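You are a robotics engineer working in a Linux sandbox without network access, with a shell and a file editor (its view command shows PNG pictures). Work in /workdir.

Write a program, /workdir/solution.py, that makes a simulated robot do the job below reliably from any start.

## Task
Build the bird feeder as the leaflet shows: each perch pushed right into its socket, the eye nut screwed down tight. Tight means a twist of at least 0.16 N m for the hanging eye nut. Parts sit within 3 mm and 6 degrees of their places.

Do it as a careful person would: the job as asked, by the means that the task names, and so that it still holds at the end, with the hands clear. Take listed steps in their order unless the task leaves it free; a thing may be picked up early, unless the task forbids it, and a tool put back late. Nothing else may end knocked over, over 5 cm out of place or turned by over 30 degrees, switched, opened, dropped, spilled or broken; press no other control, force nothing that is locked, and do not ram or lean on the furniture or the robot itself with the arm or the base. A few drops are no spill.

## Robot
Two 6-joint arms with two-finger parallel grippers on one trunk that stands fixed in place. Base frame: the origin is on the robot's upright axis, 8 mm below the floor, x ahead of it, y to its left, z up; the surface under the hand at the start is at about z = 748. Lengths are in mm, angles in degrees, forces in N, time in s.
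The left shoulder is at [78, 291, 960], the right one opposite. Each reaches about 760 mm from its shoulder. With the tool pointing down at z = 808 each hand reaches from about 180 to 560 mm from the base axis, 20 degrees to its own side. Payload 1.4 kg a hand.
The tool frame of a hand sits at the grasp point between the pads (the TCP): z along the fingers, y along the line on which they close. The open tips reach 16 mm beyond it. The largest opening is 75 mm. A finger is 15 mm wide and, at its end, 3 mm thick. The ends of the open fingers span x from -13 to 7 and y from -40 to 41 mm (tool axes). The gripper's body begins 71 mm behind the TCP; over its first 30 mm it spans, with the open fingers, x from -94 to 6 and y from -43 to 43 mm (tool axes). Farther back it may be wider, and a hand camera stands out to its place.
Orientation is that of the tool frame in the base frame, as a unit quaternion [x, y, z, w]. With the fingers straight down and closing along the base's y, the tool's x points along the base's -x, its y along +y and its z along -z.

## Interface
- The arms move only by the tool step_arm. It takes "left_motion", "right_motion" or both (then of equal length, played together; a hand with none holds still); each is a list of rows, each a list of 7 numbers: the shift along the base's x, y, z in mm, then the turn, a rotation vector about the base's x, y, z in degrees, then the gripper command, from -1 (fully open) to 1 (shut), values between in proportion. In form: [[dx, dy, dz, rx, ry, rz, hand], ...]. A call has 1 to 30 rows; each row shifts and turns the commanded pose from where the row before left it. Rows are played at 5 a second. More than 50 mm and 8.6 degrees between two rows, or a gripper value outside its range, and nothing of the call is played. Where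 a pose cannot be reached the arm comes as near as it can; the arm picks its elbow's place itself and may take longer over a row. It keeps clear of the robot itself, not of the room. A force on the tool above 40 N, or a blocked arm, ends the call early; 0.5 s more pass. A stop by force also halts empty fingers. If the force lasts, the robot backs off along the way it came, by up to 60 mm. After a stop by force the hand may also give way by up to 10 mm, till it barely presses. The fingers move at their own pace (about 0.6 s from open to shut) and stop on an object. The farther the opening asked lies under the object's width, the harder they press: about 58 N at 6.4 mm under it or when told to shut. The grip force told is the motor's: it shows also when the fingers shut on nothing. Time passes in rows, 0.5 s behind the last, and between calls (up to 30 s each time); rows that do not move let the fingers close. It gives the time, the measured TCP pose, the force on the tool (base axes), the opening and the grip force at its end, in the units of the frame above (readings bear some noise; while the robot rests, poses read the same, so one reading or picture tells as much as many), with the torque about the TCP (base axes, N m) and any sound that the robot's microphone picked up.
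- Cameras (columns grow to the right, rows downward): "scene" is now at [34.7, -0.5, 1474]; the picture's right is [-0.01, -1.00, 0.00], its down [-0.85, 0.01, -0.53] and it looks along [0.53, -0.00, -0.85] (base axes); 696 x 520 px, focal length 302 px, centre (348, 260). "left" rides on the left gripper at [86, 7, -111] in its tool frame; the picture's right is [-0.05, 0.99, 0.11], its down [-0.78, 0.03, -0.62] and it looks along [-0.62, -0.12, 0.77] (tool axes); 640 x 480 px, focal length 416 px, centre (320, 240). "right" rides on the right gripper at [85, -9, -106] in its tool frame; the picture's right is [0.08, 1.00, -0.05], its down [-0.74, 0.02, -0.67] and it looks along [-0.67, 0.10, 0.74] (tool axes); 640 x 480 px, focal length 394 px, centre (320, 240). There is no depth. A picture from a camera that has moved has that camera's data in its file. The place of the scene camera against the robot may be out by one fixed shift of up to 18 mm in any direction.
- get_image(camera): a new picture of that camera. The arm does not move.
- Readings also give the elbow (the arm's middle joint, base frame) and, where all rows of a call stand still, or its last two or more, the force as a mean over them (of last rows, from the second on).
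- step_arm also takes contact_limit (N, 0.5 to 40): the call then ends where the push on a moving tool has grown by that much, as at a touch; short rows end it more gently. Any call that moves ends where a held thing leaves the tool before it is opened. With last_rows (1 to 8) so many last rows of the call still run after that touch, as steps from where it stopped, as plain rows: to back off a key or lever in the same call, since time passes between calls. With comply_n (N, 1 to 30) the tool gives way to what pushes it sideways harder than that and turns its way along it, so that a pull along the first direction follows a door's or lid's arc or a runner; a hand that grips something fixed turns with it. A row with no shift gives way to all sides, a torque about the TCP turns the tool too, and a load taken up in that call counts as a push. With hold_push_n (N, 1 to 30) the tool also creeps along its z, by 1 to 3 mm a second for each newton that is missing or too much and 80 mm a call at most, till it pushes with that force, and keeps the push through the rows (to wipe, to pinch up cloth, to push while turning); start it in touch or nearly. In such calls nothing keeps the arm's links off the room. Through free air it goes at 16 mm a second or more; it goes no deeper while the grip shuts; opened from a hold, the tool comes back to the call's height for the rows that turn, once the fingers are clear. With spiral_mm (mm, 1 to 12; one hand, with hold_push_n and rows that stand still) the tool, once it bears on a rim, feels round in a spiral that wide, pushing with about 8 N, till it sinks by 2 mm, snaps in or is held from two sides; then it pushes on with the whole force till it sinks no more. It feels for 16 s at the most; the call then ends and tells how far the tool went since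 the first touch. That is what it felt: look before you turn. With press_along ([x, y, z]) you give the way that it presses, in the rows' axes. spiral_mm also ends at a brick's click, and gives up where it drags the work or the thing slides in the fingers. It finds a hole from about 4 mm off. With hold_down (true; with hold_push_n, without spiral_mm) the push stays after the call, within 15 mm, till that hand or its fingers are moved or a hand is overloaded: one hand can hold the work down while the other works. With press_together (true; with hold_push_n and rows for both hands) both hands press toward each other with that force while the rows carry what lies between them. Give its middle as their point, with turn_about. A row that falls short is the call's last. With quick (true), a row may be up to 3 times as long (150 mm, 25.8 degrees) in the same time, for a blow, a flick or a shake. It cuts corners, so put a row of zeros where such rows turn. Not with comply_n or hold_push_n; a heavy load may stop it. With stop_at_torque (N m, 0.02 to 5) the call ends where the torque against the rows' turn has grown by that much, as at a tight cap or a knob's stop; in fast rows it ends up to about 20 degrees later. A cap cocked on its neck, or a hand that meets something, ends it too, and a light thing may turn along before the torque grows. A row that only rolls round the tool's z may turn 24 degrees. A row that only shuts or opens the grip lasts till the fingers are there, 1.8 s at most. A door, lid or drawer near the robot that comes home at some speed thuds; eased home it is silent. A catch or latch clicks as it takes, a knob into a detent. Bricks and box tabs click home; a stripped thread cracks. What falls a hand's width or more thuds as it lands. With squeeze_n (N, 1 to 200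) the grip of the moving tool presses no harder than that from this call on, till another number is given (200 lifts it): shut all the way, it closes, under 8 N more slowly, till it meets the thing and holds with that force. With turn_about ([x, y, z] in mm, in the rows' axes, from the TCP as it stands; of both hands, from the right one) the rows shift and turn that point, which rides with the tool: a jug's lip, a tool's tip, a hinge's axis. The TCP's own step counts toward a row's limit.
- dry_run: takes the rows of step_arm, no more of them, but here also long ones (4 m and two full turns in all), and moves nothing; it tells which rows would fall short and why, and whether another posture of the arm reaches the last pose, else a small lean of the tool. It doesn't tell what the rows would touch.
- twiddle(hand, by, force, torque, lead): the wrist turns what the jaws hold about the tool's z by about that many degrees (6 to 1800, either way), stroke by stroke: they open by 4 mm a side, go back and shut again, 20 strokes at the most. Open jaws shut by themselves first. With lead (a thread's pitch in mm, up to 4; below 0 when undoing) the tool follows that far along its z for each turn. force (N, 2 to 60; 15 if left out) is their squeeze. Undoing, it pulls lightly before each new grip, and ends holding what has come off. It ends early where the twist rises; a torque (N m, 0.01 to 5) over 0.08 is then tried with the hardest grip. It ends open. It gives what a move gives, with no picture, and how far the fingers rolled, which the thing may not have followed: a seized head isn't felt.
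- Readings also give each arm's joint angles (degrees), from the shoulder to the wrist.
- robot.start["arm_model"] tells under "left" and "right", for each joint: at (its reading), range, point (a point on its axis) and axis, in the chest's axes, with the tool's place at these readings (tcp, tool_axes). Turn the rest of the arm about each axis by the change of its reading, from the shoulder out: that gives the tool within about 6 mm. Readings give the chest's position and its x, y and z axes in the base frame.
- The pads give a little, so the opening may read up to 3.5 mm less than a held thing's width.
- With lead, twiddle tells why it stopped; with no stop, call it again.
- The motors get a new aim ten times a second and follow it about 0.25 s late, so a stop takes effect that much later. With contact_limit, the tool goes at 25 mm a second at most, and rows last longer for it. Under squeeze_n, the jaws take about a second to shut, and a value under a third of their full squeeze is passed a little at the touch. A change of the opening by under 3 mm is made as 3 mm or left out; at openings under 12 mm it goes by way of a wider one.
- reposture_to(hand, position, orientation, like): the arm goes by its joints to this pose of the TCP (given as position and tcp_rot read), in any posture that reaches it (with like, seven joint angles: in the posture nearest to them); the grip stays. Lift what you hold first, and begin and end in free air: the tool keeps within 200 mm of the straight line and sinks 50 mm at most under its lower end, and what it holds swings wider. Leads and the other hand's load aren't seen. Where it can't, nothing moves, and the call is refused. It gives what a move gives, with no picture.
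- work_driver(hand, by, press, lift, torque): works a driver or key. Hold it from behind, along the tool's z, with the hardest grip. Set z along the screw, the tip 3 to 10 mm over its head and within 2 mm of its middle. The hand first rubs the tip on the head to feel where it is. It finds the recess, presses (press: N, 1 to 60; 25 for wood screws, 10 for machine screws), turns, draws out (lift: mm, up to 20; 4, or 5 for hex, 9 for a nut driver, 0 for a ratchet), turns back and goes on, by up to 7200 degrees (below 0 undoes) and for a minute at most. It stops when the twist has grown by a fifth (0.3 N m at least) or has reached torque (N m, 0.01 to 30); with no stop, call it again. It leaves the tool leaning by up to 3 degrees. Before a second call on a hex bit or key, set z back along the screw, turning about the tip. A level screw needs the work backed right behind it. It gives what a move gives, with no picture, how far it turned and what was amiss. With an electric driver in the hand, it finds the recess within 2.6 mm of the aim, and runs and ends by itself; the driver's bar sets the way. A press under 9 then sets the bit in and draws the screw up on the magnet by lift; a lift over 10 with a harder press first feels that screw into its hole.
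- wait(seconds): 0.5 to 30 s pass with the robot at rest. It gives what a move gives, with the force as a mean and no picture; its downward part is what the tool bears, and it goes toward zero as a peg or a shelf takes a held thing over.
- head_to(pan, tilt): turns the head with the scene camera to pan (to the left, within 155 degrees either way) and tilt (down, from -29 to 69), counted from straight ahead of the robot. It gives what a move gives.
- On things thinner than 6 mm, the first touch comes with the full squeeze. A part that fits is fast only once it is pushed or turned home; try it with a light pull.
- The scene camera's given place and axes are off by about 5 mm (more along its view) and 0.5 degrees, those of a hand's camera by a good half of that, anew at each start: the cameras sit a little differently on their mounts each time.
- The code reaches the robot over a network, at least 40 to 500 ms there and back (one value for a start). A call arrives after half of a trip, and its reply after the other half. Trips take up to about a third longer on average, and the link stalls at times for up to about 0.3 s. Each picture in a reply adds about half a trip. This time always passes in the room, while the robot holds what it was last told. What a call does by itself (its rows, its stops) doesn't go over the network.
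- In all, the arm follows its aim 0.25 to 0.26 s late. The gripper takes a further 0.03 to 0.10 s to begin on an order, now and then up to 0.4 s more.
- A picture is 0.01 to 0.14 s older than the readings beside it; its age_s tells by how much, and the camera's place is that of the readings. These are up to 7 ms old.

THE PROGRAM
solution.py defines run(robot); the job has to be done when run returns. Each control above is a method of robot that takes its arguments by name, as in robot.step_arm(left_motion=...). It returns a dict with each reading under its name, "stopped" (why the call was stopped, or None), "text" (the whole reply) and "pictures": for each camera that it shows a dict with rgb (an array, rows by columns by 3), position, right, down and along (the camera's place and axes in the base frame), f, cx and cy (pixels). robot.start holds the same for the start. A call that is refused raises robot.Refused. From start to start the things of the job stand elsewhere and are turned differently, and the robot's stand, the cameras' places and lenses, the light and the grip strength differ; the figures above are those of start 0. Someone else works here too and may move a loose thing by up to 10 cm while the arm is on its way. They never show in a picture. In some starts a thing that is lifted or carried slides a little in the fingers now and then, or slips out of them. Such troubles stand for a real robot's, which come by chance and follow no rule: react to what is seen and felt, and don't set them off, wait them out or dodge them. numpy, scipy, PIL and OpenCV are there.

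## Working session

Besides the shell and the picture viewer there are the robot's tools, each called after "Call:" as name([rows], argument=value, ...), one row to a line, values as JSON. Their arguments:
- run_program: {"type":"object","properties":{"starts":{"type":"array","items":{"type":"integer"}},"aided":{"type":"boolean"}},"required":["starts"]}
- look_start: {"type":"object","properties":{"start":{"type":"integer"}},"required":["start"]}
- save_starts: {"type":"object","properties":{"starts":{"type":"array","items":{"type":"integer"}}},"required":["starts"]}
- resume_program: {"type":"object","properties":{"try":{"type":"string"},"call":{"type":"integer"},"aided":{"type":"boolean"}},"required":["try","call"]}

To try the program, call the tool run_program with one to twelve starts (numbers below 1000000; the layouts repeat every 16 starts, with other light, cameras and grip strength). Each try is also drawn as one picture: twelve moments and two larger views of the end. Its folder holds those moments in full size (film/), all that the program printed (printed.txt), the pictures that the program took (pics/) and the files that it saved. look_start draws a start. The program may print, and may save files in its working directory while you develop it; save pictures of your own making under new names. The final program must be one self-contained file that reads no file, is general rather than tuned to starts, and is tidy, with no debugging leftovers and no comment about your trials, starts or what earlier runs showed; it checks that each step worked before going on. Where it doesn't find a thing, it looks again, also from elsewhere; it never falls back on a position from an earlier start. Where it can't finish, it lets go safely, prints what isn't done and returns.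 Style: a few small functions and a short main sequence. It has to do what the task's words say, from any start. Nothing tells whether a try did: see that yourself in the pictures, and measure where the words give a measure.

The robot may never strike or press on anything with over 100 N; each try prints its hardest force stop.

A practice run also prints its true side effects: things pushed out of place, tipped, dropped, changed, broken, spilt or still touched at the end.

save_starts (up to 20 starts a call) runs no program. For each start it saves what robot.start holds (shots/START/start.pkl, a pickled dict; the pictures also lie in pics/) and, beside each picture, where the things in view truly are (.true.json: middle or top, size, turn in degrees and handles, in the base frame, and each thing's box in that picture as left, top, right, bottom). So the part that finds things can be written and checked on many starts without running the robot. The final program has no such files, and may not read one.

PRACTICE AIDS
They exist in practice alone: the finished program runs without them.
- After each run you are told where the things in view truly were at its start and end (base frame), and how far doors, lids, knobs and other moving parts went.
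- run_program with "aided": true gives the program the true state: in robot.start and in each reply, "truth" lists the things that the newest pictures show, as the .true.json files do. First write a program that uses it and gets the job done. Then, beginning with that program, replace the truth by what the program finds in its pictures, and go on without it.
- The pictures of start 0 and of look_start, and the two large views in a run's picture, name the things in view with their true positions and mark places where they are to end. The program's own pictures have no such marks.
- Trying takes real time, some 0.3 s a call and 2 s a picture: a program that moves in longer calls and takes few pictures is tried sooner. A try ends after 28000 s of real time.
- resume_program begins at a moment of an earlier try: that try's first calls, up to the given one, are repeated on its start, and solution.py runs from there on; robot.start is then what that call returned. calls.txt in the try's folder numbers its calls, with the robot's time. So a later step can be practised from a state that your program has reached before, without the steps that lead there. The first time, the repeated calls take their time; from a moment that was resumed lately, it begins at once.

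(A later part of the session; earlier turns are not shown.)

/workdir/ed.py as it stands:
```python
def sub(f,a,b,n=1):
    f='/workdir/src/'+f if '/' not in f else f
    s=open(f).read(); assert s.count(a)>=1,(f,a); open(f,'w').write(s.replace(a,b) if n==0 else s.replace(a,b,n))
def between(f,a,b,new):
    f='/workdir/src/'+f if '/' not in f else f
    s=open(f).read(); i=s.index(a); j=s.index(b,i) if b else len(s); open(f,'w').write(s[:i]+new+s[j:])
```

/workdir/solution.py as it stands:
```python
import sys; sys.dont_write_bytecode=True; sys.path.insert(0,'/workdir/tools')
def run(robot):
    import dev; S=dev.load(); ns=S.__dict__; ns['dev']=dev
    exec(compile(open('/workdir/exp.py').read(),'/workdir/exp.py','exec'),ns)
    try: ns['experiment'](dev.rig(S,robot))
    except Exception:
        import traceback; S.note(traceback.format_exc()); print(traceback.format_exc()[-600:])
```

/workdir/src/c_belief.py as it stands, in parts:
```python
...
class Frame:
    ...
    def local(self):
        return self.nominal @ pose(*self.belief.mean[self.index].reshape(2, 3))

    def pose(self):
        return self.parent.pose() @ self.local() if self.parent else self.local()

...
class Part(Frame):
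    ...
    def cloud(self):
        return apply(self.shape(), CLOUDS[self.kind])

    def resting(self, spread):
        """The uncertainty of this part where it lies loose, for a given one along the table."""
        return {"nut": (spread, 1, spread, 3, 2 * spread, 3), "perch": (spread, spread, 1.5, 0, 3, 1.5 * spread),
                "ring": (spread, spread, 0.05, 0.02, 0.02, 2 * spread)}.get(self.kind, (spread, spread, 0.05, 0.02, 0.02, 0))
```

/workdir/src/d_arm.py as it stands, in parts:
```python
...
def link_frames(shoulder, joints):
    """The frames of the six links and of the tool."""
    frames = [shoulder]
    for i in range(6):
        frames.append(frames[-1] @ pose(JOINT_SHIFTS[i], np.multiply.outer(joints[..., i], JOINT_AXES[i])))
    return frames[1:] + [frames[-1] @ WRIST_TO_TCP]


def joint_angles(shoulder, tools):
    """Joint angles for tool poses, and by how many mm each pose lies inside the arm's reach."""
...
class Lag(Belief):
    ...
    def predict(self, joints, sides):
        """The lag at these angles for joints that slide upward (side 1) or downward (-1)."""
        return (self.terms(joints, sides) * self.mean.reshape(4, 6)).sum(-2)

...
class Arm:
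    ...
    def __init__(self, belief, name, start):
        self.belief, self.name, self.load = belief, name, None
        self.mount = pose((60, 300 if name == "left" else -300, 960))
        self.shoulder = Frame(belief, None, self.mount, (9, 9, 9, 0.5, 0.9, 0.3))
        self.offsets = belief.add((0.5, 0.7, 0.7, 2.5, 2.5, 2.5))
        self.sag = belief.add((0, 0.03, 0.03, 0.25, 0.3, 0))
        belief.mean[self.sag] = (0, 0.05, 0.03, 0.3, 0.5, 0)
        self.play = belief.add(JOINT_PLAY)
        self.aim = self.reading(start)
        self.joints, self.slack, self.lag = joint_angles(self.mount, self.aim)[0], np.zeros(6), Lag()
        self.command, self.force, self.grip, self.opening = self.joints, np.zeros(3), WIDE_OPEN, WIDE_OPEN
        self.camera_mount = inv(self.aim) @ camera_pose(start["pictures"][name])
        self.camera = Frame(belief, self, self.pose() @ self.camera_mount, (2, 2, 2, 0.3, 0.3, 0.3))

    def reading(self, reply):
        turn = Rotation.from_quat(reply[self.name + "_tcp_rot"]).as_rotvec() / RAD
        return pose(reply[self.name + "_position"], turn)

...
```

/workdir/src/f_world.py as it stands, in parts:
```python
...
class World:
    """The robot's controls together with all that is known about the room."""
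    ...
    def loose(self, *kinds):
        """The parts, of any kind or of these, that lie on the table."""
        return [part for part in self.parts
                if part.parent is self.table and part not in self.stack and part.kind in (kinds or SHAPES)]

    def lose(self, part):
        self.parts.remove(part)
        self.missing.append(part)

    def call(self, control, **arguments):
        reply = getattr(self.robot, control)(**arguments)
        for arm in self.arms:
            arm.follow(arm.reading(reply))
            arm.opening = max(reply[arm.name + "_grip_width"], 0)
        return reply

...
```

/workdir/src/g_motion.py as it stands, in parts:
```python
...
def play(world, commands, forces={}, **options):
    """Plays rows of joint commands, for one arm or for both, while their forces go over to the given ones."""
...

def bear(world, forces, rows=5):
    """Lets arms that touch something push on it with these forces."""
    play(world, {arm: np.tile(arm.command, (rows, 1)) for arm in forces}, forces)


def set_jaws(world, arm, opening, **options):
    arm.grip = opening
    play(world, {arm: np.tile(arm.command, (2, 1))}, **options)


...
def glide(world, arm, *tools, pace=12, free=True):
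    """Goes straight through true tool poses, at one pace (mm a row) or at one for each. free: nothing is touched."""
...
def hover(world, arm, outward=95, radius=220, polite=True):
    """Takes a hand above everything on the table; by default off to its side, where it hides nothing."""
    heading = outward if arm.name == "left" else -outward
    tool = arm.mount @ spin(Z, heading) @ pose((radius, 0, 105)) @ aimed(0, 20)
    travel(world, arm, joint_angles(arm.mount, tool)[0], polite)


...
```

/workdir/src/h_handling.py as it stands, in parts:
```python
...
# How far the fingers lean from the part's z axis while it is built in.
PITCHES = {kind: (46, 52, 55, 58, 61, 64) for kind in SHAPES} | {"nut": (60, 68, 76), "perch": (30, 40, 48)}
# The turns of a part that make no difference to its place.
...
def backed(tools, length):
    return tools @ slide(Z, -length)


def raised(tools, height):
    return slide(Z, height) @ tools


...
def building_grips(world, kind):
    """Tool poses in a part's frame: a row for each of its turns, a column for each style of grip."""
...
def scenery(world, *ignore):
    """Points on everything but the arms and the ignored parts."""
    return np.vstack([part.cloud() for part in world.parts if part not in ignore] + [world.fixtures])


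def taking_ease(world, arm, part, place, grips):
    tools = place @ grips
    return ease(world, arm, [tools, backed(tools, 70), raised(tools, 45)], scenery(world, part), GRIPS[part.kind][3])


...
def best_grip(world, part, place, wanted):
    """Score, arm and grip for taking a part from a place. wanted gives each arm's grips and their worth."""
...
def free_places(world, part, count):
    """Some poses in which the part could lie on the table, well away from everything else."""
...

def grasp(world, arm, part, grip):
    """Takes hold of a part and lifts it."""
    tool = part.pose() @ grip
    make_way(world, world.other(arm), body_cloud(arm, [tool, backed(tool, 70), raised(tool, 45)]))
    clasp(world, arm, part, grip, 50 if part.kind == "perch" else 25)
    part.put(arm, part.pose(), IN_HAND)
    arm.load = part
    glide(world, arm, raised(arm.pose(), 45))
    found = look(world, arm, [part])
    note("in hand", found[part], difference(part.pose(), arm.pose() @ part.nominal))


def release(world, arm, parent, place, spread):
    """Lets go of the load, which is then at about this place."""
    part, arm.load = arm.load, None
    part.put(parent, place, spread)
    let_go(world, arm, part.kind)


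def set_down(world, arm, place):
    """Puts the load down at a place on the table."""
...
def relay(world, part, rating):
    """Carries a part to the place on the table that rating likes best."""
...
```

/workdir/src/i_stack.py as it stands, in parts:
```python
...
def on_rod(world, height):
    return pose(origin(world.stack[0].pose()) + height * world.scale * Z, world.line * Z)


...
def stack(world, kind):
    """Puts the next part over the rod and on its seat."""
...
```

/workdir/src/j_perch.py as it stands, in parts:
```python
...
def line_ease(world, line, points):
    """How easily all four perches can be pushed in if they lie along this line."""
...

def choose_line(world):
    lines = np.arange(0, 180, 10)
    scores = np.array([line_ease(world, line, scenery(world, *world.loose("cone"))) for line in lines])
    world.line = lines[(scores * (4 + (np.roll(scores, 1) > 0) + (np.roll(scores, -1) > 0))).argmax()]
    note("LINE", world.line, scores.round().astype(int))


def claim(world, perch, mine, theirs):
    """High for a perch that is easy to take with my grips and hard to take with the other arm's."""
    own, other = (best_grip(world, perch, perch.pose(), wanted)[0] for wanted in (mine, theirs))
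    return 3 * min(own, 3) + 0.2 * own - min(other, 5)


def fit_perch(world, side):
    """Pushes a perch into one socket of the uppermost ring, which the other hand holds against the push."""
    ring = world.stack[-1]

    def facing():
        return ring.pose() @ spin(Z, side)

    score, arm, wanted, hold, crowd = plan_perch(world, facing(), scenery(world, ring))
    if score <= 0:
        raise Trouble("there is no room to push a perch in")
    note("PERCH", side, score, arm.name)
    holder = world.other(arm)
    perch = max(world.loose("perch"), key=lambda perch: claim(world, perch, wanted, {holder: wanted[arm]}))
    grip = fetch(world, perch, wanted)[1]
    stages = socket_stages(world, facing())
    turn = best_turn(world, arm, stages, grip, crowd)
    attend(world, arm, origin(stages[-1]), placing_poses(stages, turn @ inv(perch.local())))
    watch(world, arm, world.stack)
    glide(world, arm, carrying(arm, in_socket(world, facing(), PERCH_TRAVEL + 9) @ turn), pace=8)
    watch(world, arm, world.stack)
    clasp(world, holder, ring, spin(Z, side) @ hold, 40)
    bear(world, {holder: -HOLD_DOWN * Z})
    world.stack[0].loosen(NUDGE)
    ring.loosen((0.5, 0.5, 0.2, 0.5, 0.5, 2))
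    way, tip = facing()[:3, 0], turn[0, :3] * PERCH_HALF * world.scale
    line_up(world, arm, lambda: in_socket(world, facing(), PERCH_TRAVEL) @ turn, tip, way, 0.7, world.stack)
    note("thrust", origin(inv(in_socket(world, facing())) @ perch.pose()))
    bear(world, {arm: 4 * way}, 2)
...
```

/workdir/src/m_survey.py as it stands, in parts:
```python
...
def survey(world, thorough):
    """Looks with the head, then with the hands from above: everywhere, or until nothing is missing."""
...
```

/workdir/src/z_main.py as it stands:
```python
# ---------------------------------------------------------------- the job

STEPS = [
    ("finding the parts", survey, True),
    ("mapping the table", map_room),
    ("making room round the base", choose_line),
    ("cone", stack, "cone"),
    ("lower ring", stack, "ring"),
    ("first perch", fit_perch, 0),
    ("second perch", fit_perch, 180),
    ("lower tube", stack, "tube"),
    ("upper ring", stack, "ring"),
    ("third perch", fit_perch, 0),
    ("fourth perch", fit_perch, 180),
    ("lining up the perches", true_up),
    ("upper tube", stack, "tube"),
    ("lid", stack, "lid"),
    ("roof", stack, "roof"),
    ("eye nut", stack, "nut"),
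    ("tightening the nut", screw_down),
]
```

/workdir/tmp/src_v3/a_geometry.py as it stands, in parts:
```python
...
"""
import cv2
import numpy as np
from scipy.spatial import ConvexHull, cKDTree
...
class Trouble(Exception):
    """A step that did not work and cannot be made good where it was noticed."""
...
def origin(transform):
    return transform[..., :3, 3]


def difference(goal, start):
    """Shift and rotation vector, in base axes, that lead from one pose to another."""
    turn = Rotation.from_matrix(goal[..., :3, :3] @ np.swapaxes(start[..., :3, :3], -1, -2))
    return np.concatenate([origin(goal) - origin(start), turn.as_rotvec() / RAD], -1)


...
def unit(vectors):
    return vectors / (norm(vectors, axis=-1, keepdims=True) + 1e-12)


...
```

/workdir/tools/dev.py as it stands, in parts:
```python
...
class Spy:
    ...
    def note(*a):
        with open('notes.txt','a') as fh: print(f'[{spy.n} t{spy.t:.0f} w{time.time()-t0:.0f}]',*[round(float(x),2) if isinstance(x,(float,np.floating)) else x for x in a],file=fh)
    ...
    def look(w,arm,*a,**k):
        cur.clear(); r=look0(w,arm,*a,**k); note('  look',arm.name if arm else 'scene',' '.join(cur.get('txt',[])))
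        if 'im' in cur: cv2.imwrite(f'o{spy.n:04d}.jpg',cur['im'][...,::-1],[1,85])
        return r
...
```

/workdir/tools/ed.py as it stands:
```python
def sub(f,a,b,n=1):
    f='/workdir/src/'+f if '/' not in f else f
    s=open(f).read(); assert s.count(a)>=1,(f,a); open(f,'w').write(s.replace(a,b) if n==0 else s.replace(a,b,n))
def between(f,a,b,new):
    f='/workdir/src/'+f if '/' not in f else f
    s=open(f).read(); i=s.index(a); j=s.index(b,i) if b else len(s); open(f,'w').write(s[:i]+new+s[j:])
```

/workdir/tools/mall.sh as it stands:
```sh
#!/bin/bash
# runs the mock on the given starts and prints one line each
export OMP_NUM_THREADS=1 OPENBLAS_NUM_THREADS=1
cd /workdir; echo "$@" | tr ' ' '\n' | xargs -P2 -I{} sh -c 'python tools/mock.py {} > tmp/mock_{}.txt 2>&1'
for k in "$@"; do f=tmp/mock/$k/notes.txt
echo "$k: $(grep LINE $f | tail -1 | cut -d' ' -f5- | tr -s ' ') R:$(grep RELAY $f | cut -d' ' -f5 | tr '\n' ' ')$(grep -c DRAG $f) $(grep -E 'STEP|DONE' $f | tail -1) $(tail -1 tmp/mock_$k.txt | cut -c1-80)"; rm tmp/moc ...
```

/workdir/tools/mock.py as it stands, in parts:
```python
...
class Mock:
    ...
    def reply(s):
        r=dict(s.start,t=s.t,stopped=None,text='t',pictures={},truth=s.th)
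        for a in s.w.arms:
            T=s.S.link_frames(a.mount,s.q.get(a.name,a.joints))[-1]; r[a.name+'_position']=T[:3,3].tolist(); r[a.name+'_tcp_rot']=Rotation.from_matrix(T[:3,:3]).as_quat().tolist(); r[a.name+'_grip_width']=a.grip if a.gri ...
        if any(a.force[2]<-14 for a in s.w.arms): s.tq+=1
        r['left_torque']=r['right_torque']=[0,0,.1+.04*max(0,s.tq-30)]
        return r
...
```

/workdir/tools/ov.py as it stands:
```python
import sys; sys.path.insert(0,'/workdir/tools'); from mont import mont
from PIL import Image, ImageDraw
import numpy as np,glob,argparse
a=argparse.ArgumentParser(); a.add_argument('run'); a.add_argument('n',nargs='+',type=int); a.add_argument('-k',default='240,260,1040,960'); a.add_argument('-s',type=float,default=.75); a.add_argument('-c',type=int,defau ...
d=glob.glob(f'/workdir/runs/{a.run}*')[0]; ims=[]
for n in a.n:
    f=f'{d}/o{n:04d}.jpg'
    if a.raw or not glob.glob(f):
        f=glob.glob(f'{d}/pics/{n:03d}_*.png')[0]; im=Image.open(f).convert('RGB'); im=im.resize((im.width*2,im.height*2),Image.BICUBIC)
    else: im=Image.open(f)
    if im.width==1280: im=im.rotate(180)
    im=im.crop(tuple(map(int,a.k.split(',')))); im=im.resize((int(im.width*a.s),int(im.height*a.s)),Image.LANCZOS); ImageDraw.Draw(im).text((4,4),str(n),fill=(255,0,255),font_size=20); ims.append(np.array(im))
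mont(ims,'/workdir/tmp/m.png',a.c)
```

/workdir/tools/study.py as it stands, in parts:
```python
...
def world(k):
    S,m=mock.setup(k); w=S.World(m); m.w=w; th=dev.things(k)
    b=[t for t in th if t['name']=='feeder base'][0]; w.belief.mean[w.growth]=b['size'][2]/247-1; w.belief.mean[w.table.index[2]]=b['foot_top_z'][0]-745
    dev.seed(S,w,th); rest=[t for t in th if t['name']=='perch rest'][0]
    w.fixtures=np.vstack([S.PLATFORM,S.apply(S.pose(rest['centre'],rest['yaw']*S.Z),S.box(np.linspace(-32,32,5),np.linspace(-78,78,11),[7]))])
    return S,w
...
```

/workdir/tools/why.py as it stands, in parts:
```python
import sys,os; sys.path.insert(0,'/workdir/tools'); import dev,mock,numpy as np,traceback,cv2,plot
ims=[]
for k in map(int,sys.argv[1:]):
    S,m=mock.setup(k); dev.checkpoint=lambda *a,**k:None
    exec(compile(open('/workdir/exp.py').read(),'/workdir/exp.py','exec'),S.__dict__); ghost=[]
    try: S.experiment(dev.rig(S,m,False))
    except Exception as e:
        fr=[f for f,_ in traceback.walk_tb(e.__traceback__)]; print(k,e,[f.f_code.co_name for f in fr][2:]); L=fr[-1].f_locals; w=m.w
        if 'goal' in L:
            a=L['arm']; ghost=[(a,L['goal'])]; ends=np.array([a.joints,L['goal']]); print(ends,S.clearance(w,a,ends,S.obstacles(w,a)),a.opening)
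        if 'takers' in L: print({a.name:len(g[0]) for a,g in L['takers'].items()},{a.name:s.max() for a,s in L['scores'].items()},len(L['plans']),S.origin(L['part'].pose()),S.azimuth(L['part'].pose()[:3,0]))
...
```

View /workdir/tmp/m.png

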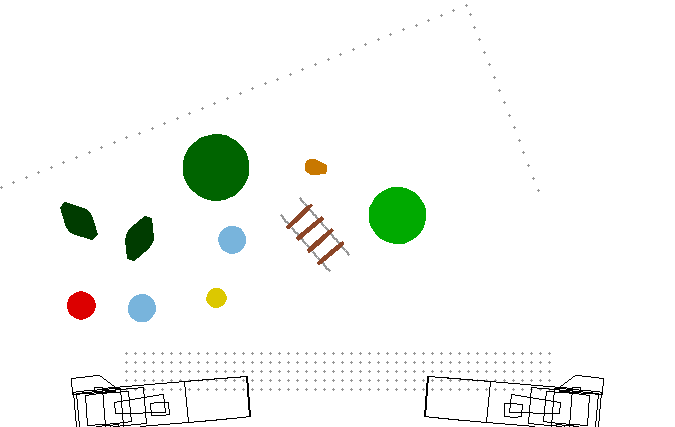

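```bash
cd /workdir; python - <<'E'
from ed import *
between('j_perch.py','def choose_line','def claim','''def choose_line(world):
    """Settles along which line the perches will lie, and makes room for the hands if there is none."""
    lines = np.arange(0, 180, 10)
    for attempt in range(8):
        scores = np.array([line_ease(world, line, scenery(world, *world.loose("cone"))) for line in lines])
        world.line = lines[(scores * (4 + (np.roll(scores, 1) > 0) + (np.roll(scores, -1) > 0))).argmax()]
        note("LINE", world.line, scores.round().astype(int))
        if scores.max() > 2 / (1 + attempt):
            return
        make_room(world)
    raise Trouble("there is no room for the perches")


def make_room(world):
    """Drags the base to where both arms reach it, or else shifts the part that is nearest to it."""
    base = world.stack[0]
    here, shifts = origin(base.pose()) * (1, 1, 0), box(np.arange(-100, 101, 10), np.arange(-100, 101, 10), [0])
    gaps = cKDTree(scenery(world, *world.stack)[:, :2]).query(np.linspace(here + 0 * shifts, here + shifts, 6)[..., :2])[0]
    ranges = np.max([norm((here + shifts - origin(arm.mount))[:, :2], axis=1) for arm in world.arms], 0)
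    costs = np.maximum(ranges, 660) + 0.1 * norm(shifts, axis=1) + 9 * np.maximum(95 - gaps[1:].min(0), 0)
    costs += 9 * np.maximum(((here + shifts + Z) @ world.area.T).max(1), 0)
    if len(world.stack) == 1 and costs.min() < costs[len(costs) // 2] - 20:
        drag_base(world, shifts[costs.argmin()])
    else:
        nearest = min(world.loose(*KIT[:9]), key=lambda part: norm((part.cloud() - here)[:, :2], axis=1).min())
        relay(world, nearest, lambda place: norm((origin(place) - here)[:2]) / 20 - 12)


def drag_base(world, shift):
    base, grips = world.stack[0], building_grips(world, "base").reshape(-1, 4, 4)
    goal = pose(shift) @ base.pose()
    wanted = {arm: (grips, taking_ease(world, arm, base, goal, grips)) for arm in world.arms}
    score, arm, grip = best_grip(world, base, base.pose(), wanted)
    if score <= 0:
        raise Trouble("the base cannot be taken")
    note("DRAG", shift, score, arm.name)
    grasp(world, arm, base, grip, lift=0)
    tool = pose(shift) @ arm.pose()
    bear(world, {arm: 3 * unit(shift)}, 2)
    glide(world, arm, tool, pace=6, free=False)
    bear(world, {arm: 0}, 2)
    glide(world, arm, arm.pose(), free=False)
    note("dragged", difference(goal, base.pose()))
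    release(world, arm, world.table, pose(np.r_[origin(base.pose())[:2], world.level]), base.resting(4))
    look(world, arm)


''')
sub('h_handling.py','def grasp(world, arm, part, grip):','def grasp(world, arm, part, grip, lift=45):')
sub('h_handling.py','    glide(world, arm, raised(arm.pose(), 45))\n','    if lift:\n        glide(world, arm, raised(arm.pose(), lift))\n')
sub('h_handling.py','''| {"nut": (60, 68, 76), "perch": (30, 40, 48)}''','''| {
    "base": (58, 61, 64), "nut": (60, 68, 76), "perch": (30, 40, 48)}''')
sub('z_main.py','''STEPS = [''','''def put_aside(world, arm):
    """Takes the load off the rod, if it is on it, and puts it down at a free place."""
    part, top = arm.load, on_rod(world, ROD_TOP + 25)
    if norm((origin(part.pose()) - origin(top))[:2]) < 25:
        glide(world, arm, raised(arm.pose(), (origin(top) - origin(part.pose()))[2]), free=False)
    grips = {arm: (inv(part.local())[None], 12)}
    set_down(world, arm, max(free_places(world, part, 150), key=lambda place: best_grip(world, part, raised(place, 4), grips)[0]))


def recover(world):
    """Empties both hands and finds again whatever has gone astray."""
    bear(world, {arm: 0 for arm in world.arms})
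    for arm in world.arms:
        if arm.load and arm.opening < 3:
            world.lose(arm.load)
            arm.load = None
        if not arm.load and not arm.grip:
            set_jaws(world, arm, min(arm.opening + 20, WIDE_OPEN))
            glide(world, arm, backed(arm.pose(), 70))
    for arm in world.arms:
        if arm.load:
            put_aside(world, arm)
    survey(world, False)


def insist(world, step, *arguments):
    """Does one step of the job, and starts it afresh after a mishap."""
    for attempt in range(5):
        try:
            if attempt:
                recover(world)
            return step(world, *arguments)
        except Trouble as trouble:
            note("TROUBLE", trouble)
            last = trouble
    raise last


STEPS = [''')
sub('/workdir/exp.py','step(w,*a)','insist(w,step,*a)')
E
tools/mall.sh 15; grep -E 'DRAG|dragged' tmp/mock/15/notes.txt; cp exp.py tmp/exp_full.py; cat > exp.py <<'E'
def experiment(robot):
    w=World(robot); a=w.arms[0]
    def show(t): note(t,'cmd-q',joint_angles(a.mount,a.aim)[0]-a.joints,'pred',a.lag.predict(a.joints,0))
    def probe(t):
        q=a.joints.copy(); r=[]
        for sgn in (1,-1):
            play(w,{a:np.linspace(a.command,q-sgn*4,4)[1:]}); play(w,{a:np.linspace(a.command,q,6)[1:]}); r.append(q-a.joints)
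        note(t,'mid lag',np.mean(r,0),'half',(r[0]-r[1])/2)
    hover(w,a,60,250); probe('before')
    for k in range(2):
        T=a.aim.copy(); r=w.call('step_arm',left_motion=[[0,40*(1-2*k),20,0,0,0,-1]]*3,contact_limit=.5); note(r['stopped'],r['text'][:300],difference(a.reading(r),T))
        a.aim=a.reading(r); a.command=a.joints; probe('after stop')
        R=link_frames(a.mount,a.joints)[-1]
        r=w.call('reposture_to',hand='left',position=origin(R).tolist(),orientation=Rotation.from_matrix(R[:3,:3]).as_quat().tolist(),like=w.robot.last['left_joint angles']); note(r['stopped'],r['text'][:200],difference(a.reading(r),R))
        a.aim=R; a.command=a.joints; probe('after reposture')
E
```

```text
15: 90 [0 0 0 2 1 0 0 0 5 4 2 0 4 0 0 0 0 0] R:nut 1 [630 t1056 w14] DONE 
[34 t42 w1] DRAG [ -20. -100.    0.] 15.13 left
[45 t60 w1] dragged [ 3.23  7.15  0.33  0.23 -0.44  0.6 ]
```

Call:
run_program(starts=[3], aided=true)

```text
start 3: the program ran to its end; ended at 34 s after 25 calls; force stops 0; side effects: none; picture: runs/028_start3/film.png
truly, at the start (base frame, mm): feeder base middle [528.0, 56.0, 877.0], turned 102.0 degrees; seed cone middle [348.0, 401.0, 766.0], turned 148.0 degrees; port ring middle [538.0, 329.0, 778.0], turned 7.0 degrees; wooden perch middle [415.0, -125.0, 763.0], turned -93.0 degrees; wooden perch middle [452.0, -127.0, 763.0], turned 87.0 degrees; seed tube middle [483.0, 235.0, 774.0], turned 26.0 degrees; port ring middle [490.0, 419.0, 778.0], turned 49.0 degrees; wooden perch middle [489.0, -129.0, 763.0], turned -93.0 degrees; wooden perch middle [527.0, -131.0, 763.0], turned -91.0 degrees; seed tube middle [445.0, 526.0, 774.0], turned -17.0 degrees; tube lid middle [607.0, -241.0, 760.0], turned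 -165.0 degrees; rain roof middle [435.0, -279.0, 767.0], turned 172.0 degrees; hanging eye nut middle [601.0, -124.0, 756.0], turned -21.0 degrees; perch rest middle [471.0, -128.0, 755.0], turned -93.0 degrees
truly, at the end (base frame, mm): feeder base middle [528.0, 56.0, 877.0], turned 102.0 degrees; seed cone middle [348.0, 401.0, 766.0], turned 148.0 degrees; port ring middle [538.0, 329.0, 778.0], turned 7.0 degrees; wooden perch middle [415.0, -125.0, 763.0], turned -93.0 degrees; wooden perch middle [452.0, -127.0, 763.0], turned 87.0 degrees; seed tube middle [483.0, 235.0, 774.0], turned 26.0 degrees; port ring middle [490.0, 419.0, 778.0], turned 49.0 degrees; wooden perch middle [489.0, -129.0, 763.0], turned -93.0 degrees; wooden perch middle [527.0, -131.0, 763.0], turned -91.0 degrees; seed tube middle [445.0, 526.0, 774.0], turned -17.0 degrees; tube lid middle [607.0, -241.0, 760.0], turned -165.0 degrees; rain roof middle [435.0, -279.0, 767.0], turned 172.0 degrees; hanging eye nut middle [601.0, -124.0, 756.0], turned -21.0 degrees; perch rest middle [471.0, -128.0, 755.0], turned -93.0 degrees
```

```bash
cd /workdir; cat runs/028*/notes.txt | cut -c1-260 | grep -v '^left\|^right'; cp tmp/exp_full.py exp.py
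```

```text
[5 t8 w5] before mid lag [-0.12  0.01 -0.24  0.01 -0.17 -0.07] half [0.26 0.45 0.2  0.46 0.38 0.23]
[6 t9 w5] stopped in row 1 (left hand): the force on the tool changed by as much as was asked; the commanded pose now lies on the row's line, as far along as the tool got t: 9.3
[10 t15 w8] after stop mid lag [ 0.17 -0.11 -0.14 -0.03  0.13 -0.01] half [0.32 0.37 0.54 0.28 0.4  0.22]
[11 t16 w9] None t: 15.7
[15 t21 w12] after reposture mid lag [ 0.03 -0.05 -0.14 -0.03  0.01  0.09] half [0.29 0.29 0.45 0.23 0.47 0.32]
[16 t22 w13] stopped in row 1 (left hand): the force on the tool changed by as much as was asked; the commanded pose now lies on the row's line, as far along as the tool got t: 22.1
r [-0.8  -2.   -4.4  -1.26  0.33 -0.02]
[20 t28 w16] after stop mid lag [-0.11  0.11 -0.03  0.13 -0.07  0.08] half [0.14 0.53 0.13 0.52 0.23 0.26]
[21 t28 w16] None t: 28.5
[25 t34 w19] after reposture mid lag [-0.19 -0.18  0.09 -0.13 -0.19 -0.25] half [0.08 0.47 0.4  0.19 0.21 0.2 ]
```

```bash
cd /workdir; python - <<'E'
from ed import *
sub('z_main.py','''    for arm in world.arms:
        if arm.load:
            put_aside''','''    for arm in world.arms:
        take_aim(world, arm)
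        if arm.load:
            put_aside''')
sub('g_motion.py','''def bear(''','''def take_aim(world, arm):
    """Makes the arm's aim known again, as after a stop: it is set to where the arm is."""
    arm.aim, arm.command = link_frames(arm.mount, arm.joints)[-1], arm.joints
    with suppress(world.robot.Refused):
        world.call("reposture_to", hand=arm.name, position=origin(arm.aim).tolist(), like=arm.posture,
                   orientation=Rotation.from_matrix(arm.aim[:3, :3]).as_quat().tolist())


def bear(''')
sub('f_world.py','''            arm.opening = max(reply[arm.name + "_grip_width"], 0)
''','''            arm.opening, arm.posture = max(reply[arm.name + "_grip_width"], 0), reply[arm.name + "_joint angles"]
''')
sub('d_arm.py','self.belief, self.name, self.load = belief, name, None','self.belief, self.name, self.load, self.posture = belief, name, None, None')
sub('a_geometry.py','import cv2\n','from contextlib import suppress\n\nimport cv2\n')
E
sed -i '1s/^/import os; os.environ.setdefault("OMP_NUM_THREADS","1"); os.environ.setdefault("OPENBLAS_NUM_THREADS","1")\n/' solution.py; tools/mall.sh 3
```

```text
3: 110 [0 0 0 0 0 0 0 1 0 0 4 5 3 3 0 0 3 3] R:nut 0 [616 t1020 w12] DONE 
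```

Call:
run_program(starts=[3,15,0,9], aided=true)

```text
start 3: the program ran to its end; ended at 362 s after 262 calls; force stops 0; side effects: none; picture: runs/029_start3/film.png
truly, at the start (base frame, mm): feeder base middle [528.0, 56.0, 877.0], turned 102.0 degrees; seed cone middle [348.0, 401.0, 766.0], turned 148.0 degrees; port ring middle [538.0, 329.0, 778.0], turned 7.0 degrees; wooden perch middle [415.0, -125.0, 763.0], turned -93.0 degrees; wooden perch middle [452.0, -127.0, 763.0], turned 87.0 degrees; seed tube middle [483.0, 235.0, 774.0], turned 26.0 degrees; port ring middle [490.0, 419.0, 778.0], turned 49.0 degrees; wooden perch middle [489.0, -129.0, 763.0], turned -93.0 degrees; wooden perch middle [527.0, -131.0, 763.0], turned -91.0 degrees; seed tube middle [445.0, 526.0, 774.0], turned -17.0 degrees; tube lid middle [607.0, -241.0, 760.0], turned -165.0 degrees; rain roof middle [435.0, -279.0, 767.0], turned 172.0 degrees; hanging eye nut middle [601.0, -124.0, 756.0], turned -21.0 degrees; perch rest middle [471.0, -128.0, 755.0], turned -93.0 degrees
truly, at the end (base frame, mm): feeder base middle [529.0, 56.0, 877.0], turned 102.0 degrees; port ring middle [529.0, 55.0, 783.0], turned -71.0 degrees; wooden perch middle [503.0, 139.0, 761.0], turned -71.0 degrees; wooden perch middle [451.0, -125.0, 763.0], turned 87.0 degrees; seed tube middle [483.0, 235.0, 774.0], turned 26.0 degrees; port ring middle [490.0, 419.0, 778.0], turned 49.0 degrees; wooden perch middle [489.0, -128.0, 763.0], turned -93.0 degrees; wooden perch middle [493.0, 139.0, 760.0], turned -72.0 degrees; seed tube middle [445.0, 526.0, 774.0], turned -17.0 degrees; tube lid middle [607.0, -241.0, 760.0], turned -165.0 degrees; rain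 roof middle [435.0, -279.0, 767.0], turned 172.0 degrees; hanging eye nut middle [601.0, -124.0, 756.0], turned -21.0 degrees
ine 34, in insist
    recover(world)
    ~~~~~~~^^^^^^^
  File "/workdir/src/z_main.py", line 14, in recover
    bear(world, {arm: 0 for arm in world.arms})
    ~~~~^^^^^^^^^^^^^^^^^^^^^^^^^^^^^^^^^^^^^^^
  File "/workdir/src/g_motion.py", line 91, in bear
    play(world, {arm: np.tile(arm.command, (rows, 1)) for arm in forces}, forces)
    ~~~~^^^^^^^^^^^^^^^^^^^^^^^^^^^^^^^^^^^^^^^^^^^^^^^^^^^^^^^^^^^^^^^^^^^^^^^^^
  File "/workdir/src/g_motion.py", line 77, in play
    raise Trouble(f"a move ended early ({reply['stopped'] or 'out of reach'})")
sol.Trouble: a move ended early (out of reach)

start 15: the program ran to its end; ended at 436 s after 308 calls; force stops 0; side effects: bf perch1 is still touched; picture: runs/029_start15/film.png
truly, at the start (base frame, mm): feeder base middle [578.0, 270.0, 875.0], turned 103.0 degrees; seed cone middle [288.0, 269.0, 763.0], turned -51.0 degrees; port ring middle [420.0, 440.0, 775.0], turned 159.0 degrees; wooden perch middle [387.0, 16.0, 762.0], turned 130.0 degrees; wooden perch middle [415.0, 39.0, 762.0], turned 132.0 degrees; seed tube middle [265.0, 435.0, 771.0], turned 163.0 degrees; port ring middle [459.0, 575.0, 775.0], turned 44.0 degrees; wooden perch middle [442.0, 62.0, 762.0], turned 130.0 degrees; wooden perch middle [469.0, 85.0, 762.0], turned 134.0 degrees; seed tube middle [417.0, 234.0, 771.0], turned -5.0 degrees; tube lid middle [271.0, 569.0, 758.0], turned 4.0 degrees; rain roof middle [471.0, -133.0, 764.0], turned 51.0 degrees; hanging eye nut middle [578.0, 49.0, 753.0], turned 168.0 degrees; perch rest middle [428.0, 51.0, 753.0], turned -50.0 degrees
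truly, at the end (base frame, mm): feeder base middle [474.0, 437.0, 875.0], turned -13.0 degrees; port ring middle [475.0, 437.0, 781.0], turned 116.0 degrees; wooden perch middle [175.0, 393.0, 1118.0], turned -44.0 degrees; wooden perch middle [513.0, 149.0, 749.0], turned -63.0 degrees; seed tube middle [265.0, 435.0, 771.0], turned 163.0 degrees; port ring middle [459.0, 575.0, 775.0], turned 44.0 degrees; wooden perch middle [449.0, 63.0, 762.0], turned 131.0 degrees; wooden perch middle [475.0, 86.0, 762.0], turned 133.0 degrees; tube lid middle [271.0, 569.0, 758.0], turned 4.0 degrees; rain roof middle [471.0, -133.0, 764.0], turned 51.0 degrees; hanging eye nut middle [580.0, 48.0, 754.0], turned 168.0 degrees
c/g_motion.py", line 129, in travel
    follow(world, arm, [paced(arm, joint_line(start, end), 40, 8) for start, end in zip(path, path[1:])], 2)
    ~~~~~~^^^^^^^^^^^^^^^^^^^^^^^^^^^^^^^^^^^^^^^^^^^^^^^^^^^^^^^^^^^^^^^^^^^^^^^^^^^^^^^^^^^^^^^^^^^^^^^^^^
  File "/workdir/src/g_motion.py", line 114, in follow
    reply = play(world, {arm: np.vstack([leg + arm.lag.predict(leg, side) for leg, side in zip(legs, sides)])})
  File "/workdir/src/g_motion.py", line 77, in play
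    raise Trouble(f"a move ended early ({reply['stopped'] or 'out of reach'})")
sol.Trouble: a move ended early (out of reach)

start 0: the program ran to its end; ended at 352 s after 239 calls; force stops 0; side effects: none; picture: runs/029_start0/film.png
truly, at the start (base frame, mm): feeder base middle [489.0, 36.0, 872.0], turned -95.0 degrees; seed cone middle [506.0, 286.0, 766.0], turned -88.0 degrees; port ring middle [655.0, 134.0, 777.0], turned 169.0 degrees; wooden perch middle [252.0, -49.0, 765.0], turned 51.0 degrees; wooden perch middle [282.0, -73.0, 765.0], turned 56.0 degrees; seed tube middle [401.0, 169.0, 773.0], turned -105.0 degrees; port ring middle [740.0, 235.0, 777.0], turned 173.0 degrees; wooden perch middle [311.0, -97.0, 765.0], turned 56.0 degrees; wooden perch middle [341.0, -120.0, 765.0], turned -129.0 degrees; seed tube middle [605.0, 255.0, 773.0], turned -61.0 degrees; tube lid middle [260.0, -266.0, 760.0], turned -158.0 degrees; rain roof middle [444.0, -171.0, 766.0], turned -118.0 degrees; hanging eye nut middle [365.0, -301.0, 756.0], turned 71.0 degrees; perch rest middle [297.0, -85.0, 756.0], turned -129.0 degrees
truly, at the end (base frame, mm): feeder base middle [489.0, 45.0, 872.0], turned -98.0 degrees; port ring middle [489.0, 46.0, 782.0], turned 91.0 degrees; wooden perch middle [272.0, -17.0, 765.0], turned 53.0 degrees; wooden perch middle [259.0, -64.0, 752.0], turned 144.0 degrees; seed tube middle [401.0, 169.0, 773.0], turned -105.0 degrees; port ring middle [740.0, 235.0, 777.0], turned 173.0 degrees; wooden perch middle [337.0, 53.0, 752.0], turned 78.0 degrees; wooden perch middle [363.0, -87.0, 765.0], turned -128.0 degrees; seed tube middle [605.0, 255.0, 773.0], turned -61.0 degrees; tube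 lid middle [260.0, -266.0, 760.0], turned -158.0 degrees; rain roof middle [444.0, -171.0, 766.0], turned -118.0 degrees; hanging eye nut middle [365.0, -301.0, 756.0], turned 71.0 degrees; perch rest middle [318.0, -51.0, 756.0], turned -128.0 degrees
r/src/j_perch.py", line 111, in fit_perch
    grip = fetch(world, perch, wanted)[1]
           ~~~~~^^^^^^^^^^^^^^^^^^^^^^
  File "/workdir/src/h_handling.py", line 209, in fetch
    grasp(world, arm, part, grip)
    ~~~~~^^^^^^^^^^^^^^^^^^^^^^^^
  File "/workdir/src/h_handling.py", line 154, in grasp
    clasp(world, arm, part, grip, 50 if part.kind == "perch" else 25)
    ~~~~~^^^^^^^^^^^^^^^^^^^^^^^^^^^^^^^^^^^^^^^^^^^^^^^^^^^^^^^^^^^^
  File "/workdir/src/h_handling.py", line 130, in clasp
    raise Trouble(f"the {part.kind} is not where it was")
sol.Trouble: the perch is not where it was

start 9: the program ran to its end; ended at 315 s after 163 calls; force stops 0; side effects: none; picture: runs/029_start9/film.png
truly, at the start (base frame, mm): feeder base middle [607.0, -66.0, 869.0], turned 177.0 degrees; seed cone middle [458.0, 197.0, 764.0], turned 119.0 degrees; port ring middle [586.0, 106.0, 776.0], turned 92.0 degrees; wooden perch middle [357.0, -230.0, 762.0], turned -94.0 degrees; wooden perch middle [394.0, -232.0, 762.0], turned -94.0 degrees; seed tube middle [425.0, 69.0, 772.0], turned 18.0 degrees; port ring middle [651.0, 257.0, 776.0], turned -111.0 degrees; wooden perch middle [431.0, -235.0, 762.0], turned -91.0 degrees; wooden perch middle [469.0, -237.0, 762.0], turned -94.0 degrees; seed tube middle [493.0, 344.0, 772.0], turned 63.0 degrees; tube lid middle [439.0, -128.0, 759.0], turned 166.0 degrees; rain roof middle [583.0, -257.0, 765.0], turned -98.0 degrees; hanging eye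 nut middle [461.0, -367.0, 755.0], turned -15.0 degrees; perch rest middle [413.0, -233.0, 754.0], turned -94.0 degrees
truly, at the end (base frame, mm): feeder base middle [606.0, -66.0, 869.0], turned 177.0 degrees; seed cone middle [606.0, -67.0, 768.0], turned 150.0 degrees; port ring middle [586.0, 106.0, 776.0], turned 92.0 degrees; wooden perch middle [357.0, -230.0, 762.0], turned -94.0 degrees; wooden perch middle [394.0, -232.0, 762.0], turned -94.0 degrees; seed tube middle [425.0, 69.0, 772.0], turned 18.0 degrees; port ring middle [651.0, 257.0, 776.0], turned -111.0 degrees; wooden perch middle [431.0, -235.0, 762.0], turned -91.0 degrees; wooden perch middle [469.0, -237.0, 762.0], turned -94.0 degrees; seed tube middle [493.0, 344.0, 772.0], turned 63.0 degrees; tube lid middle [439.0, -128.0, 759.0], turned 166.0 degrees; rain roof middle [583.0, -257.0, 765.0], turned -98.0 degrees; hanging eye nut middle [461.0, -367.0, 755.0], turned -15.0 degrees; leaflet middle [839.0, -19.0, 879.0], turned -107.0 degrees; perch rest middle [413.0, -233.0, 754.0], turned -94.0 degrees
              ~~~~~^^^^^^^^^^^^^^^^^^^^^^^^^^^^^^^^^^^^^^^^^^^^^^^^^^^^^^^^^^^^^^^^^^^^^^^^^^^^^^^^^^^^^^^^^^^^^^^^^^^^^^^^
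  File "/workdir/src/h_handling.py", line 209, in fetch
    grasp(world, arm, part, grip)
    ~~~~~^^^^^^^^^^^^^^^^^^^^^^^^
  File "/workdir/src/h_handling.py", line 154, in grasp
    clasp(world, arm, part, grip, 50 if part.kind == "perch" else 25)
    ~~~~~^^^^^^^^^^^^^^^^^^^^^^^^^^^^^^^^^^^^^^^^^^^^^^^^^^^^^^^^^^^^
  File "/workdir/src/h_handling.py", line 130, in clasp
    raise Trouble(f"the {part.kind} is not where it was")
sol.Trouble: the ring is not where it was
```

```bash
cd /workdir; sed -i 's/print(traceback.format_exc()\[-600:\])/print(traceback.format_exc().splitlines()[-1])/' solution.py; cat > tools/n.sh <<'E'
#!/bin/bash
# n.sh run start from to [width] [exclude]: notes between two call numbers
awk -v a=$3 -v b=$4 '/^\[[0-9]+ t/{n=substr($1,2)+0; if(n>=a&&n<=b){$2="";$3="";print}}' /workdir/runs/$1_start$2/notes.txt | tr -s ' ' | grep -vE "${6:-zzzz}" | cut -c2-${5:-140}
E
chmod +x tools/n.sh; tools/n.sh 029 3 30 175 150
```

```text
34 CHECKPOINT finding_the_parts call 34
34 STEP mapping the table
34 ROOM 7.91 1.05 745.7
34 CHECKPOINT mapping_the_table call 34
34 STEP making room round the base
34 LINE 110 [0 0 0 0 0 0 0 3 0 0 4 5 3 2 0 0 3 0]
34 CHECKPOINT making_room_round_the_base call 34
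34 STEP cone
34 FETCH cone 7.6 left -32.0 58.0
36 look left base:0.81/0 roof:0.81/1 ring:0.91/0 ring:0.91/0 lid:0.75/2 cone:0.92/3 tube:0.76/1 tube:0.58/2 nut:0.73/1 perch:0.51/2 perch:0.54/11 per
38 look left cone:0.92/2
39 settle [-0.31 1.57 -0.93 -0.12 0.04 -0.1 ]
40 settle [ 1.5 2.5 1.39 0.27 -0.47 0.29]
41 settle [-1.09 -1.02 -1.89 -0.18 0.21 -0.2 ]
42 grip cone 14.0 [-0.49 -1.52 -2.51 -0.09 0.17 -0.15]
44 look left cone:0.98/2
44 in hand True [ 1.22 2.35 -0.15 -0.11 0.11 -0.15]
45 stand by 80 390 5 0.37
47 look left base:0.75/3 cone:0.96/0
48 look right base:0.95/1 cone:0.92/10
48 line up 1 gap 29.21 [-3.98 3.1 0. ] 0.61 False
49 line up 1 gap 7.92 [0.7 0.41 0. ] 0.24 False
50 line up 1 gap 7.38 [ 0.98 -0.38 0. ] 0.4 False
51 line up 1 gap 7.74 [ 0.75 -0.07 0. ] 0.27 False
52 line up 1 gap 7.74 [ 0.75 -0.07 0. ] 0.27 False
53 line up 1 gap 7.72 [ 0.71 -0.06 0. ] 0.28 False
54 line up 1 gap 7.72 [ 0.71 -0.06 0. ] 0.28 False
55 line up 1 gap 7.72 [ 0.71 -0.06 0. ] 0.28 False
56 line up 1 gap 11.98 [-0.95 1.16 0. ] 0.39 False
57 line up 1 gap 12.65 [-1.14 1.26 0. ] 0.41 False
58 line up 1 gap 11.41 [-1.3 1.75 0. ] 0.45 False
59 line up 1 gap 7.19 [-0.48 1.17 0. ] 0.18 False
60 line up 1 gap 7.29 [-0.68 -0.06 0. ] 0.37 False
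61 look left base:0.88/1 cone:0.96/0
62 look right base:0.93/1 cone:0.86/8
62 line up 1 gap 7.95 [-1.13 0.24 0. ] 0.23 True
63 line up 1 gap 7.28 [ 0.09 -0.61 0. ] 0.41 False
64 look left base:0.88/2 cone:0.94/0
65 look right base:0.95/0 cone:0.90/4
65 line up 1 gap 7.58 [-0.17 -0.31 0. ] 0.34 True
68 look left base:1.00/0 cone:0.95/0
69 look right base:0.96/0 cone:0.86/1
69 entered [ 0.89 -0.12 -1.16]
70 line up 1 gap 5.44 [-1.83 1.2 0. ] 0.86 False
71 line up 1 gap 6.47 [-0.76 0.28 0. ] 1.03 False
72 line up 1 gap 6.18 [-0.06 -0.32 0. ] 1.19 False
73 look left base:0.86/1 cone:0.92/0
74 look right base:0.95/2 cone:0.89/1
74 line up 1 gap 6.2 [-0.5 -0.28 0. ] 1.12 True
77 look left base:0.99/2 cone:0.95/0
78 look right base:0.96/0 cone:0.91/1
78 entered [ 1.31 -0.12 -1.01]
79 line up 1 gap 6.53 [-1.6 1.3 0. ] 1.65 False
80 line up 1 gap 7.38 [0.09 0.43 0. ] 1.92 False
81 look left base:0.90/2 cone:0.95/0
82 look right base:0.95/0 cone:0.91/1
82 line up 1 gap 7.35 [-0.34 -0. 0. ] 1.87 True
85 look left base:0.99/1 cone:0.96/0
86 look right base:0.96/0 cone:0.95/1
86 entered [-0.43 0.44 -5.81]
89 seat [-1.03 -0.81 -0.82 0.23 -0.14 -0.15]
93 look left base:0.84/6 cone:0.90/3
94 look right base:0.96/6
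94 PLACED cone [ 0.33 -0.68 0.23 0.31 -0.94 -1.71]
94 CHECKPOINT cone call 94
94 STEP lower ring
94 FETCH ring 11.33 left 27.76 61.0
96 look left ring:0.84/2 ring:0.88/2 tube:0.66/3
98 look left ring:0.91/2
99 settle [ 1.46 1.01 0.37 0.04 -0.09 -0.25]
100 settle [ 0.56 0.7 -0.01 0.08 -0.08 -0.1 ]
101 grip ring 59.5 [-0.64 0.49 -0.99 0.11 0.13 0.22]
103 look left ring:0.80/0
103 in hand True [ 0.17 -0.18 -0.16 -0.18 0.18 -0.03]
104 stand by 40 300 20 0.69
106 look left base:0.91/0 ring:0.81/0
107 look right base:0.82/2 cone:0.91/1
108 line up 1 gap 31.03 [18.43 -8.02 0. ] 2.56 False
109 line up 1 gap 0.79 [ 3.36 -2.25 0. ] 1.45 False
110 line up 1 gap 1.8 [ 3.34 -1.41 0. ] 1.3 False
111 line up 1 gap 3.11 [ 2.58 -0.89 0. ] 0.88 False
112 line up 1 gap 3.52 [ 1.87 -0.99 0. ] 0.55 False
113 line up 1 gap 3.22 [ 2.08 -1.17 0. ] 0.58 False
114 line up 1 gap 3.79 [ 1.24 -0.93 0. ] 0.37 False
115 line up 1 gap 3.86 [ 1. -1.04 0. ] 0.4 False
116 line up 1 gap 5.42 [ 0.48 -0.24 0. ] 0.62 False
117 look left base:0.74/1 ring:0.78/0
118 look right base:0.83/0 ring:0.88/10
118 line up 1 gap 4.52 [ 0.74 -0.74 0. ] 0.65 True
121 look left base:0.74/4 ring:0.91/0
122 look right base:0.84/1 ring:0.81/8
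122 entered [-0.53 0.39 -5.21]
124 seat [-0.74 -0.39 -0.05 -0.17 -0.26 0.11]
128 look left base:0.89/1 ring:0.91/1
129 look right base:0.86/5 ring:0.81/2
129 PLACED ring [-0.42 -0.26 0.25 0.17 0.43 -0.1 ]
129 CHECKPOINT lower_ring call 129
129 STEP first perch
129 PERCH 0 5.28 left
129 FETCH perch 3.85 left -43.5 41.41
132 look left roof:0.95/1 lid:0.99/2 nut:0.86/7 perch:0.45/5 perch:0.96/21 perch:0.97/4 perch:0.90/17
134 look left perch:0.95/16
135 settle [ 1.11 2.48 -1.81 0.37 0.28 0.2 ]
136 settle [ 0.32 2.53 -1.46 0.28 0.19 0.15]
137 settle [-0.42 2.38 -1.07 0.5 0.67 0.05]
138 grip perch 7.0 [-0.47 2.1 -1.21 0.58 0.76 0.14]
140 look left perch:0.75/1
140 in hand True [ 1.26 0.48 0.18 -1.5 0.05 -1.58]
141 stand by 20 240 20 0.83
143 look left base:0.90/2 ring:0.66/1 perch:0.52/0
144 look right base:0.92/2 ring:0.78/3 perch:1.00/25
146 look left base:0.81/7 perch:0.56/5
147 look right base:0.91/0 ring:0.79/1 perch:0.96/5
149 look right base:0.90/1 ring:0.82/2 ring:0.79/1 tube:0.76/5 perch:0.95/24
151 look right ring:0.86/3
152 settle [-0.31 0.76 0.97 0.08 0.19 0.01]
153 grip ring 59.2 [-0.51 0.07 0.97 0.1 0.2 -0. ]
154 line up 0 gap 11.19 [9.5 3.48 1.54] 1.43 False
155 line up 0 gap 8.08 [4.45 1.63 1.61] 0.75 False
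156 line up 0 gap 6.24 [-0.43 -0.16 1.4 ] 0.29 False
157 line up 0 gap 6.54 [4.35 1.59 1.51] 1.0 False
158 line up 0 gap 4.24 [1.43 0.53 1.53] 1.31 False
159 line up 0 gap 1.81 [ 0.1 0.03 -0.58] 2.15 False
160 line up 0 gap 7.21 [2.69 0.99 1.72] 0.82 False
161 line up 0 gap 3.82 [-0.23 -0.08 -0.43] 1.36 False
162 look left base:0.78/0 perch:0.55/1
162 line up 0 gap 4.19 [ 0.42 0.15 -0.78] 1.98 True
163 thrust [-20.56 -3.08 -2.15]
165 slid [-17.75 -4.95 -0.93]
166 pushed 11.0 [-15.75 -5.31 -0.92]
167 pushed 22 [-11.78 -6.46 -1.18]
168 pushed 0 [-17.31 -5.38 -4.63]
173 stand by 0 300 20 0.62
175 look left base:0.89/0 ring:0.87/1 perch:0.35/8
175 PERCHED False 0.0 -70.83
175 TROUBLE a perch is not home
```

```bash
cd /workdir; python tools/ov.py 029_start3 140 146 147 162 175 151 -k 240,160,1040,860 -s 0.75
```

```text
(no output)
```

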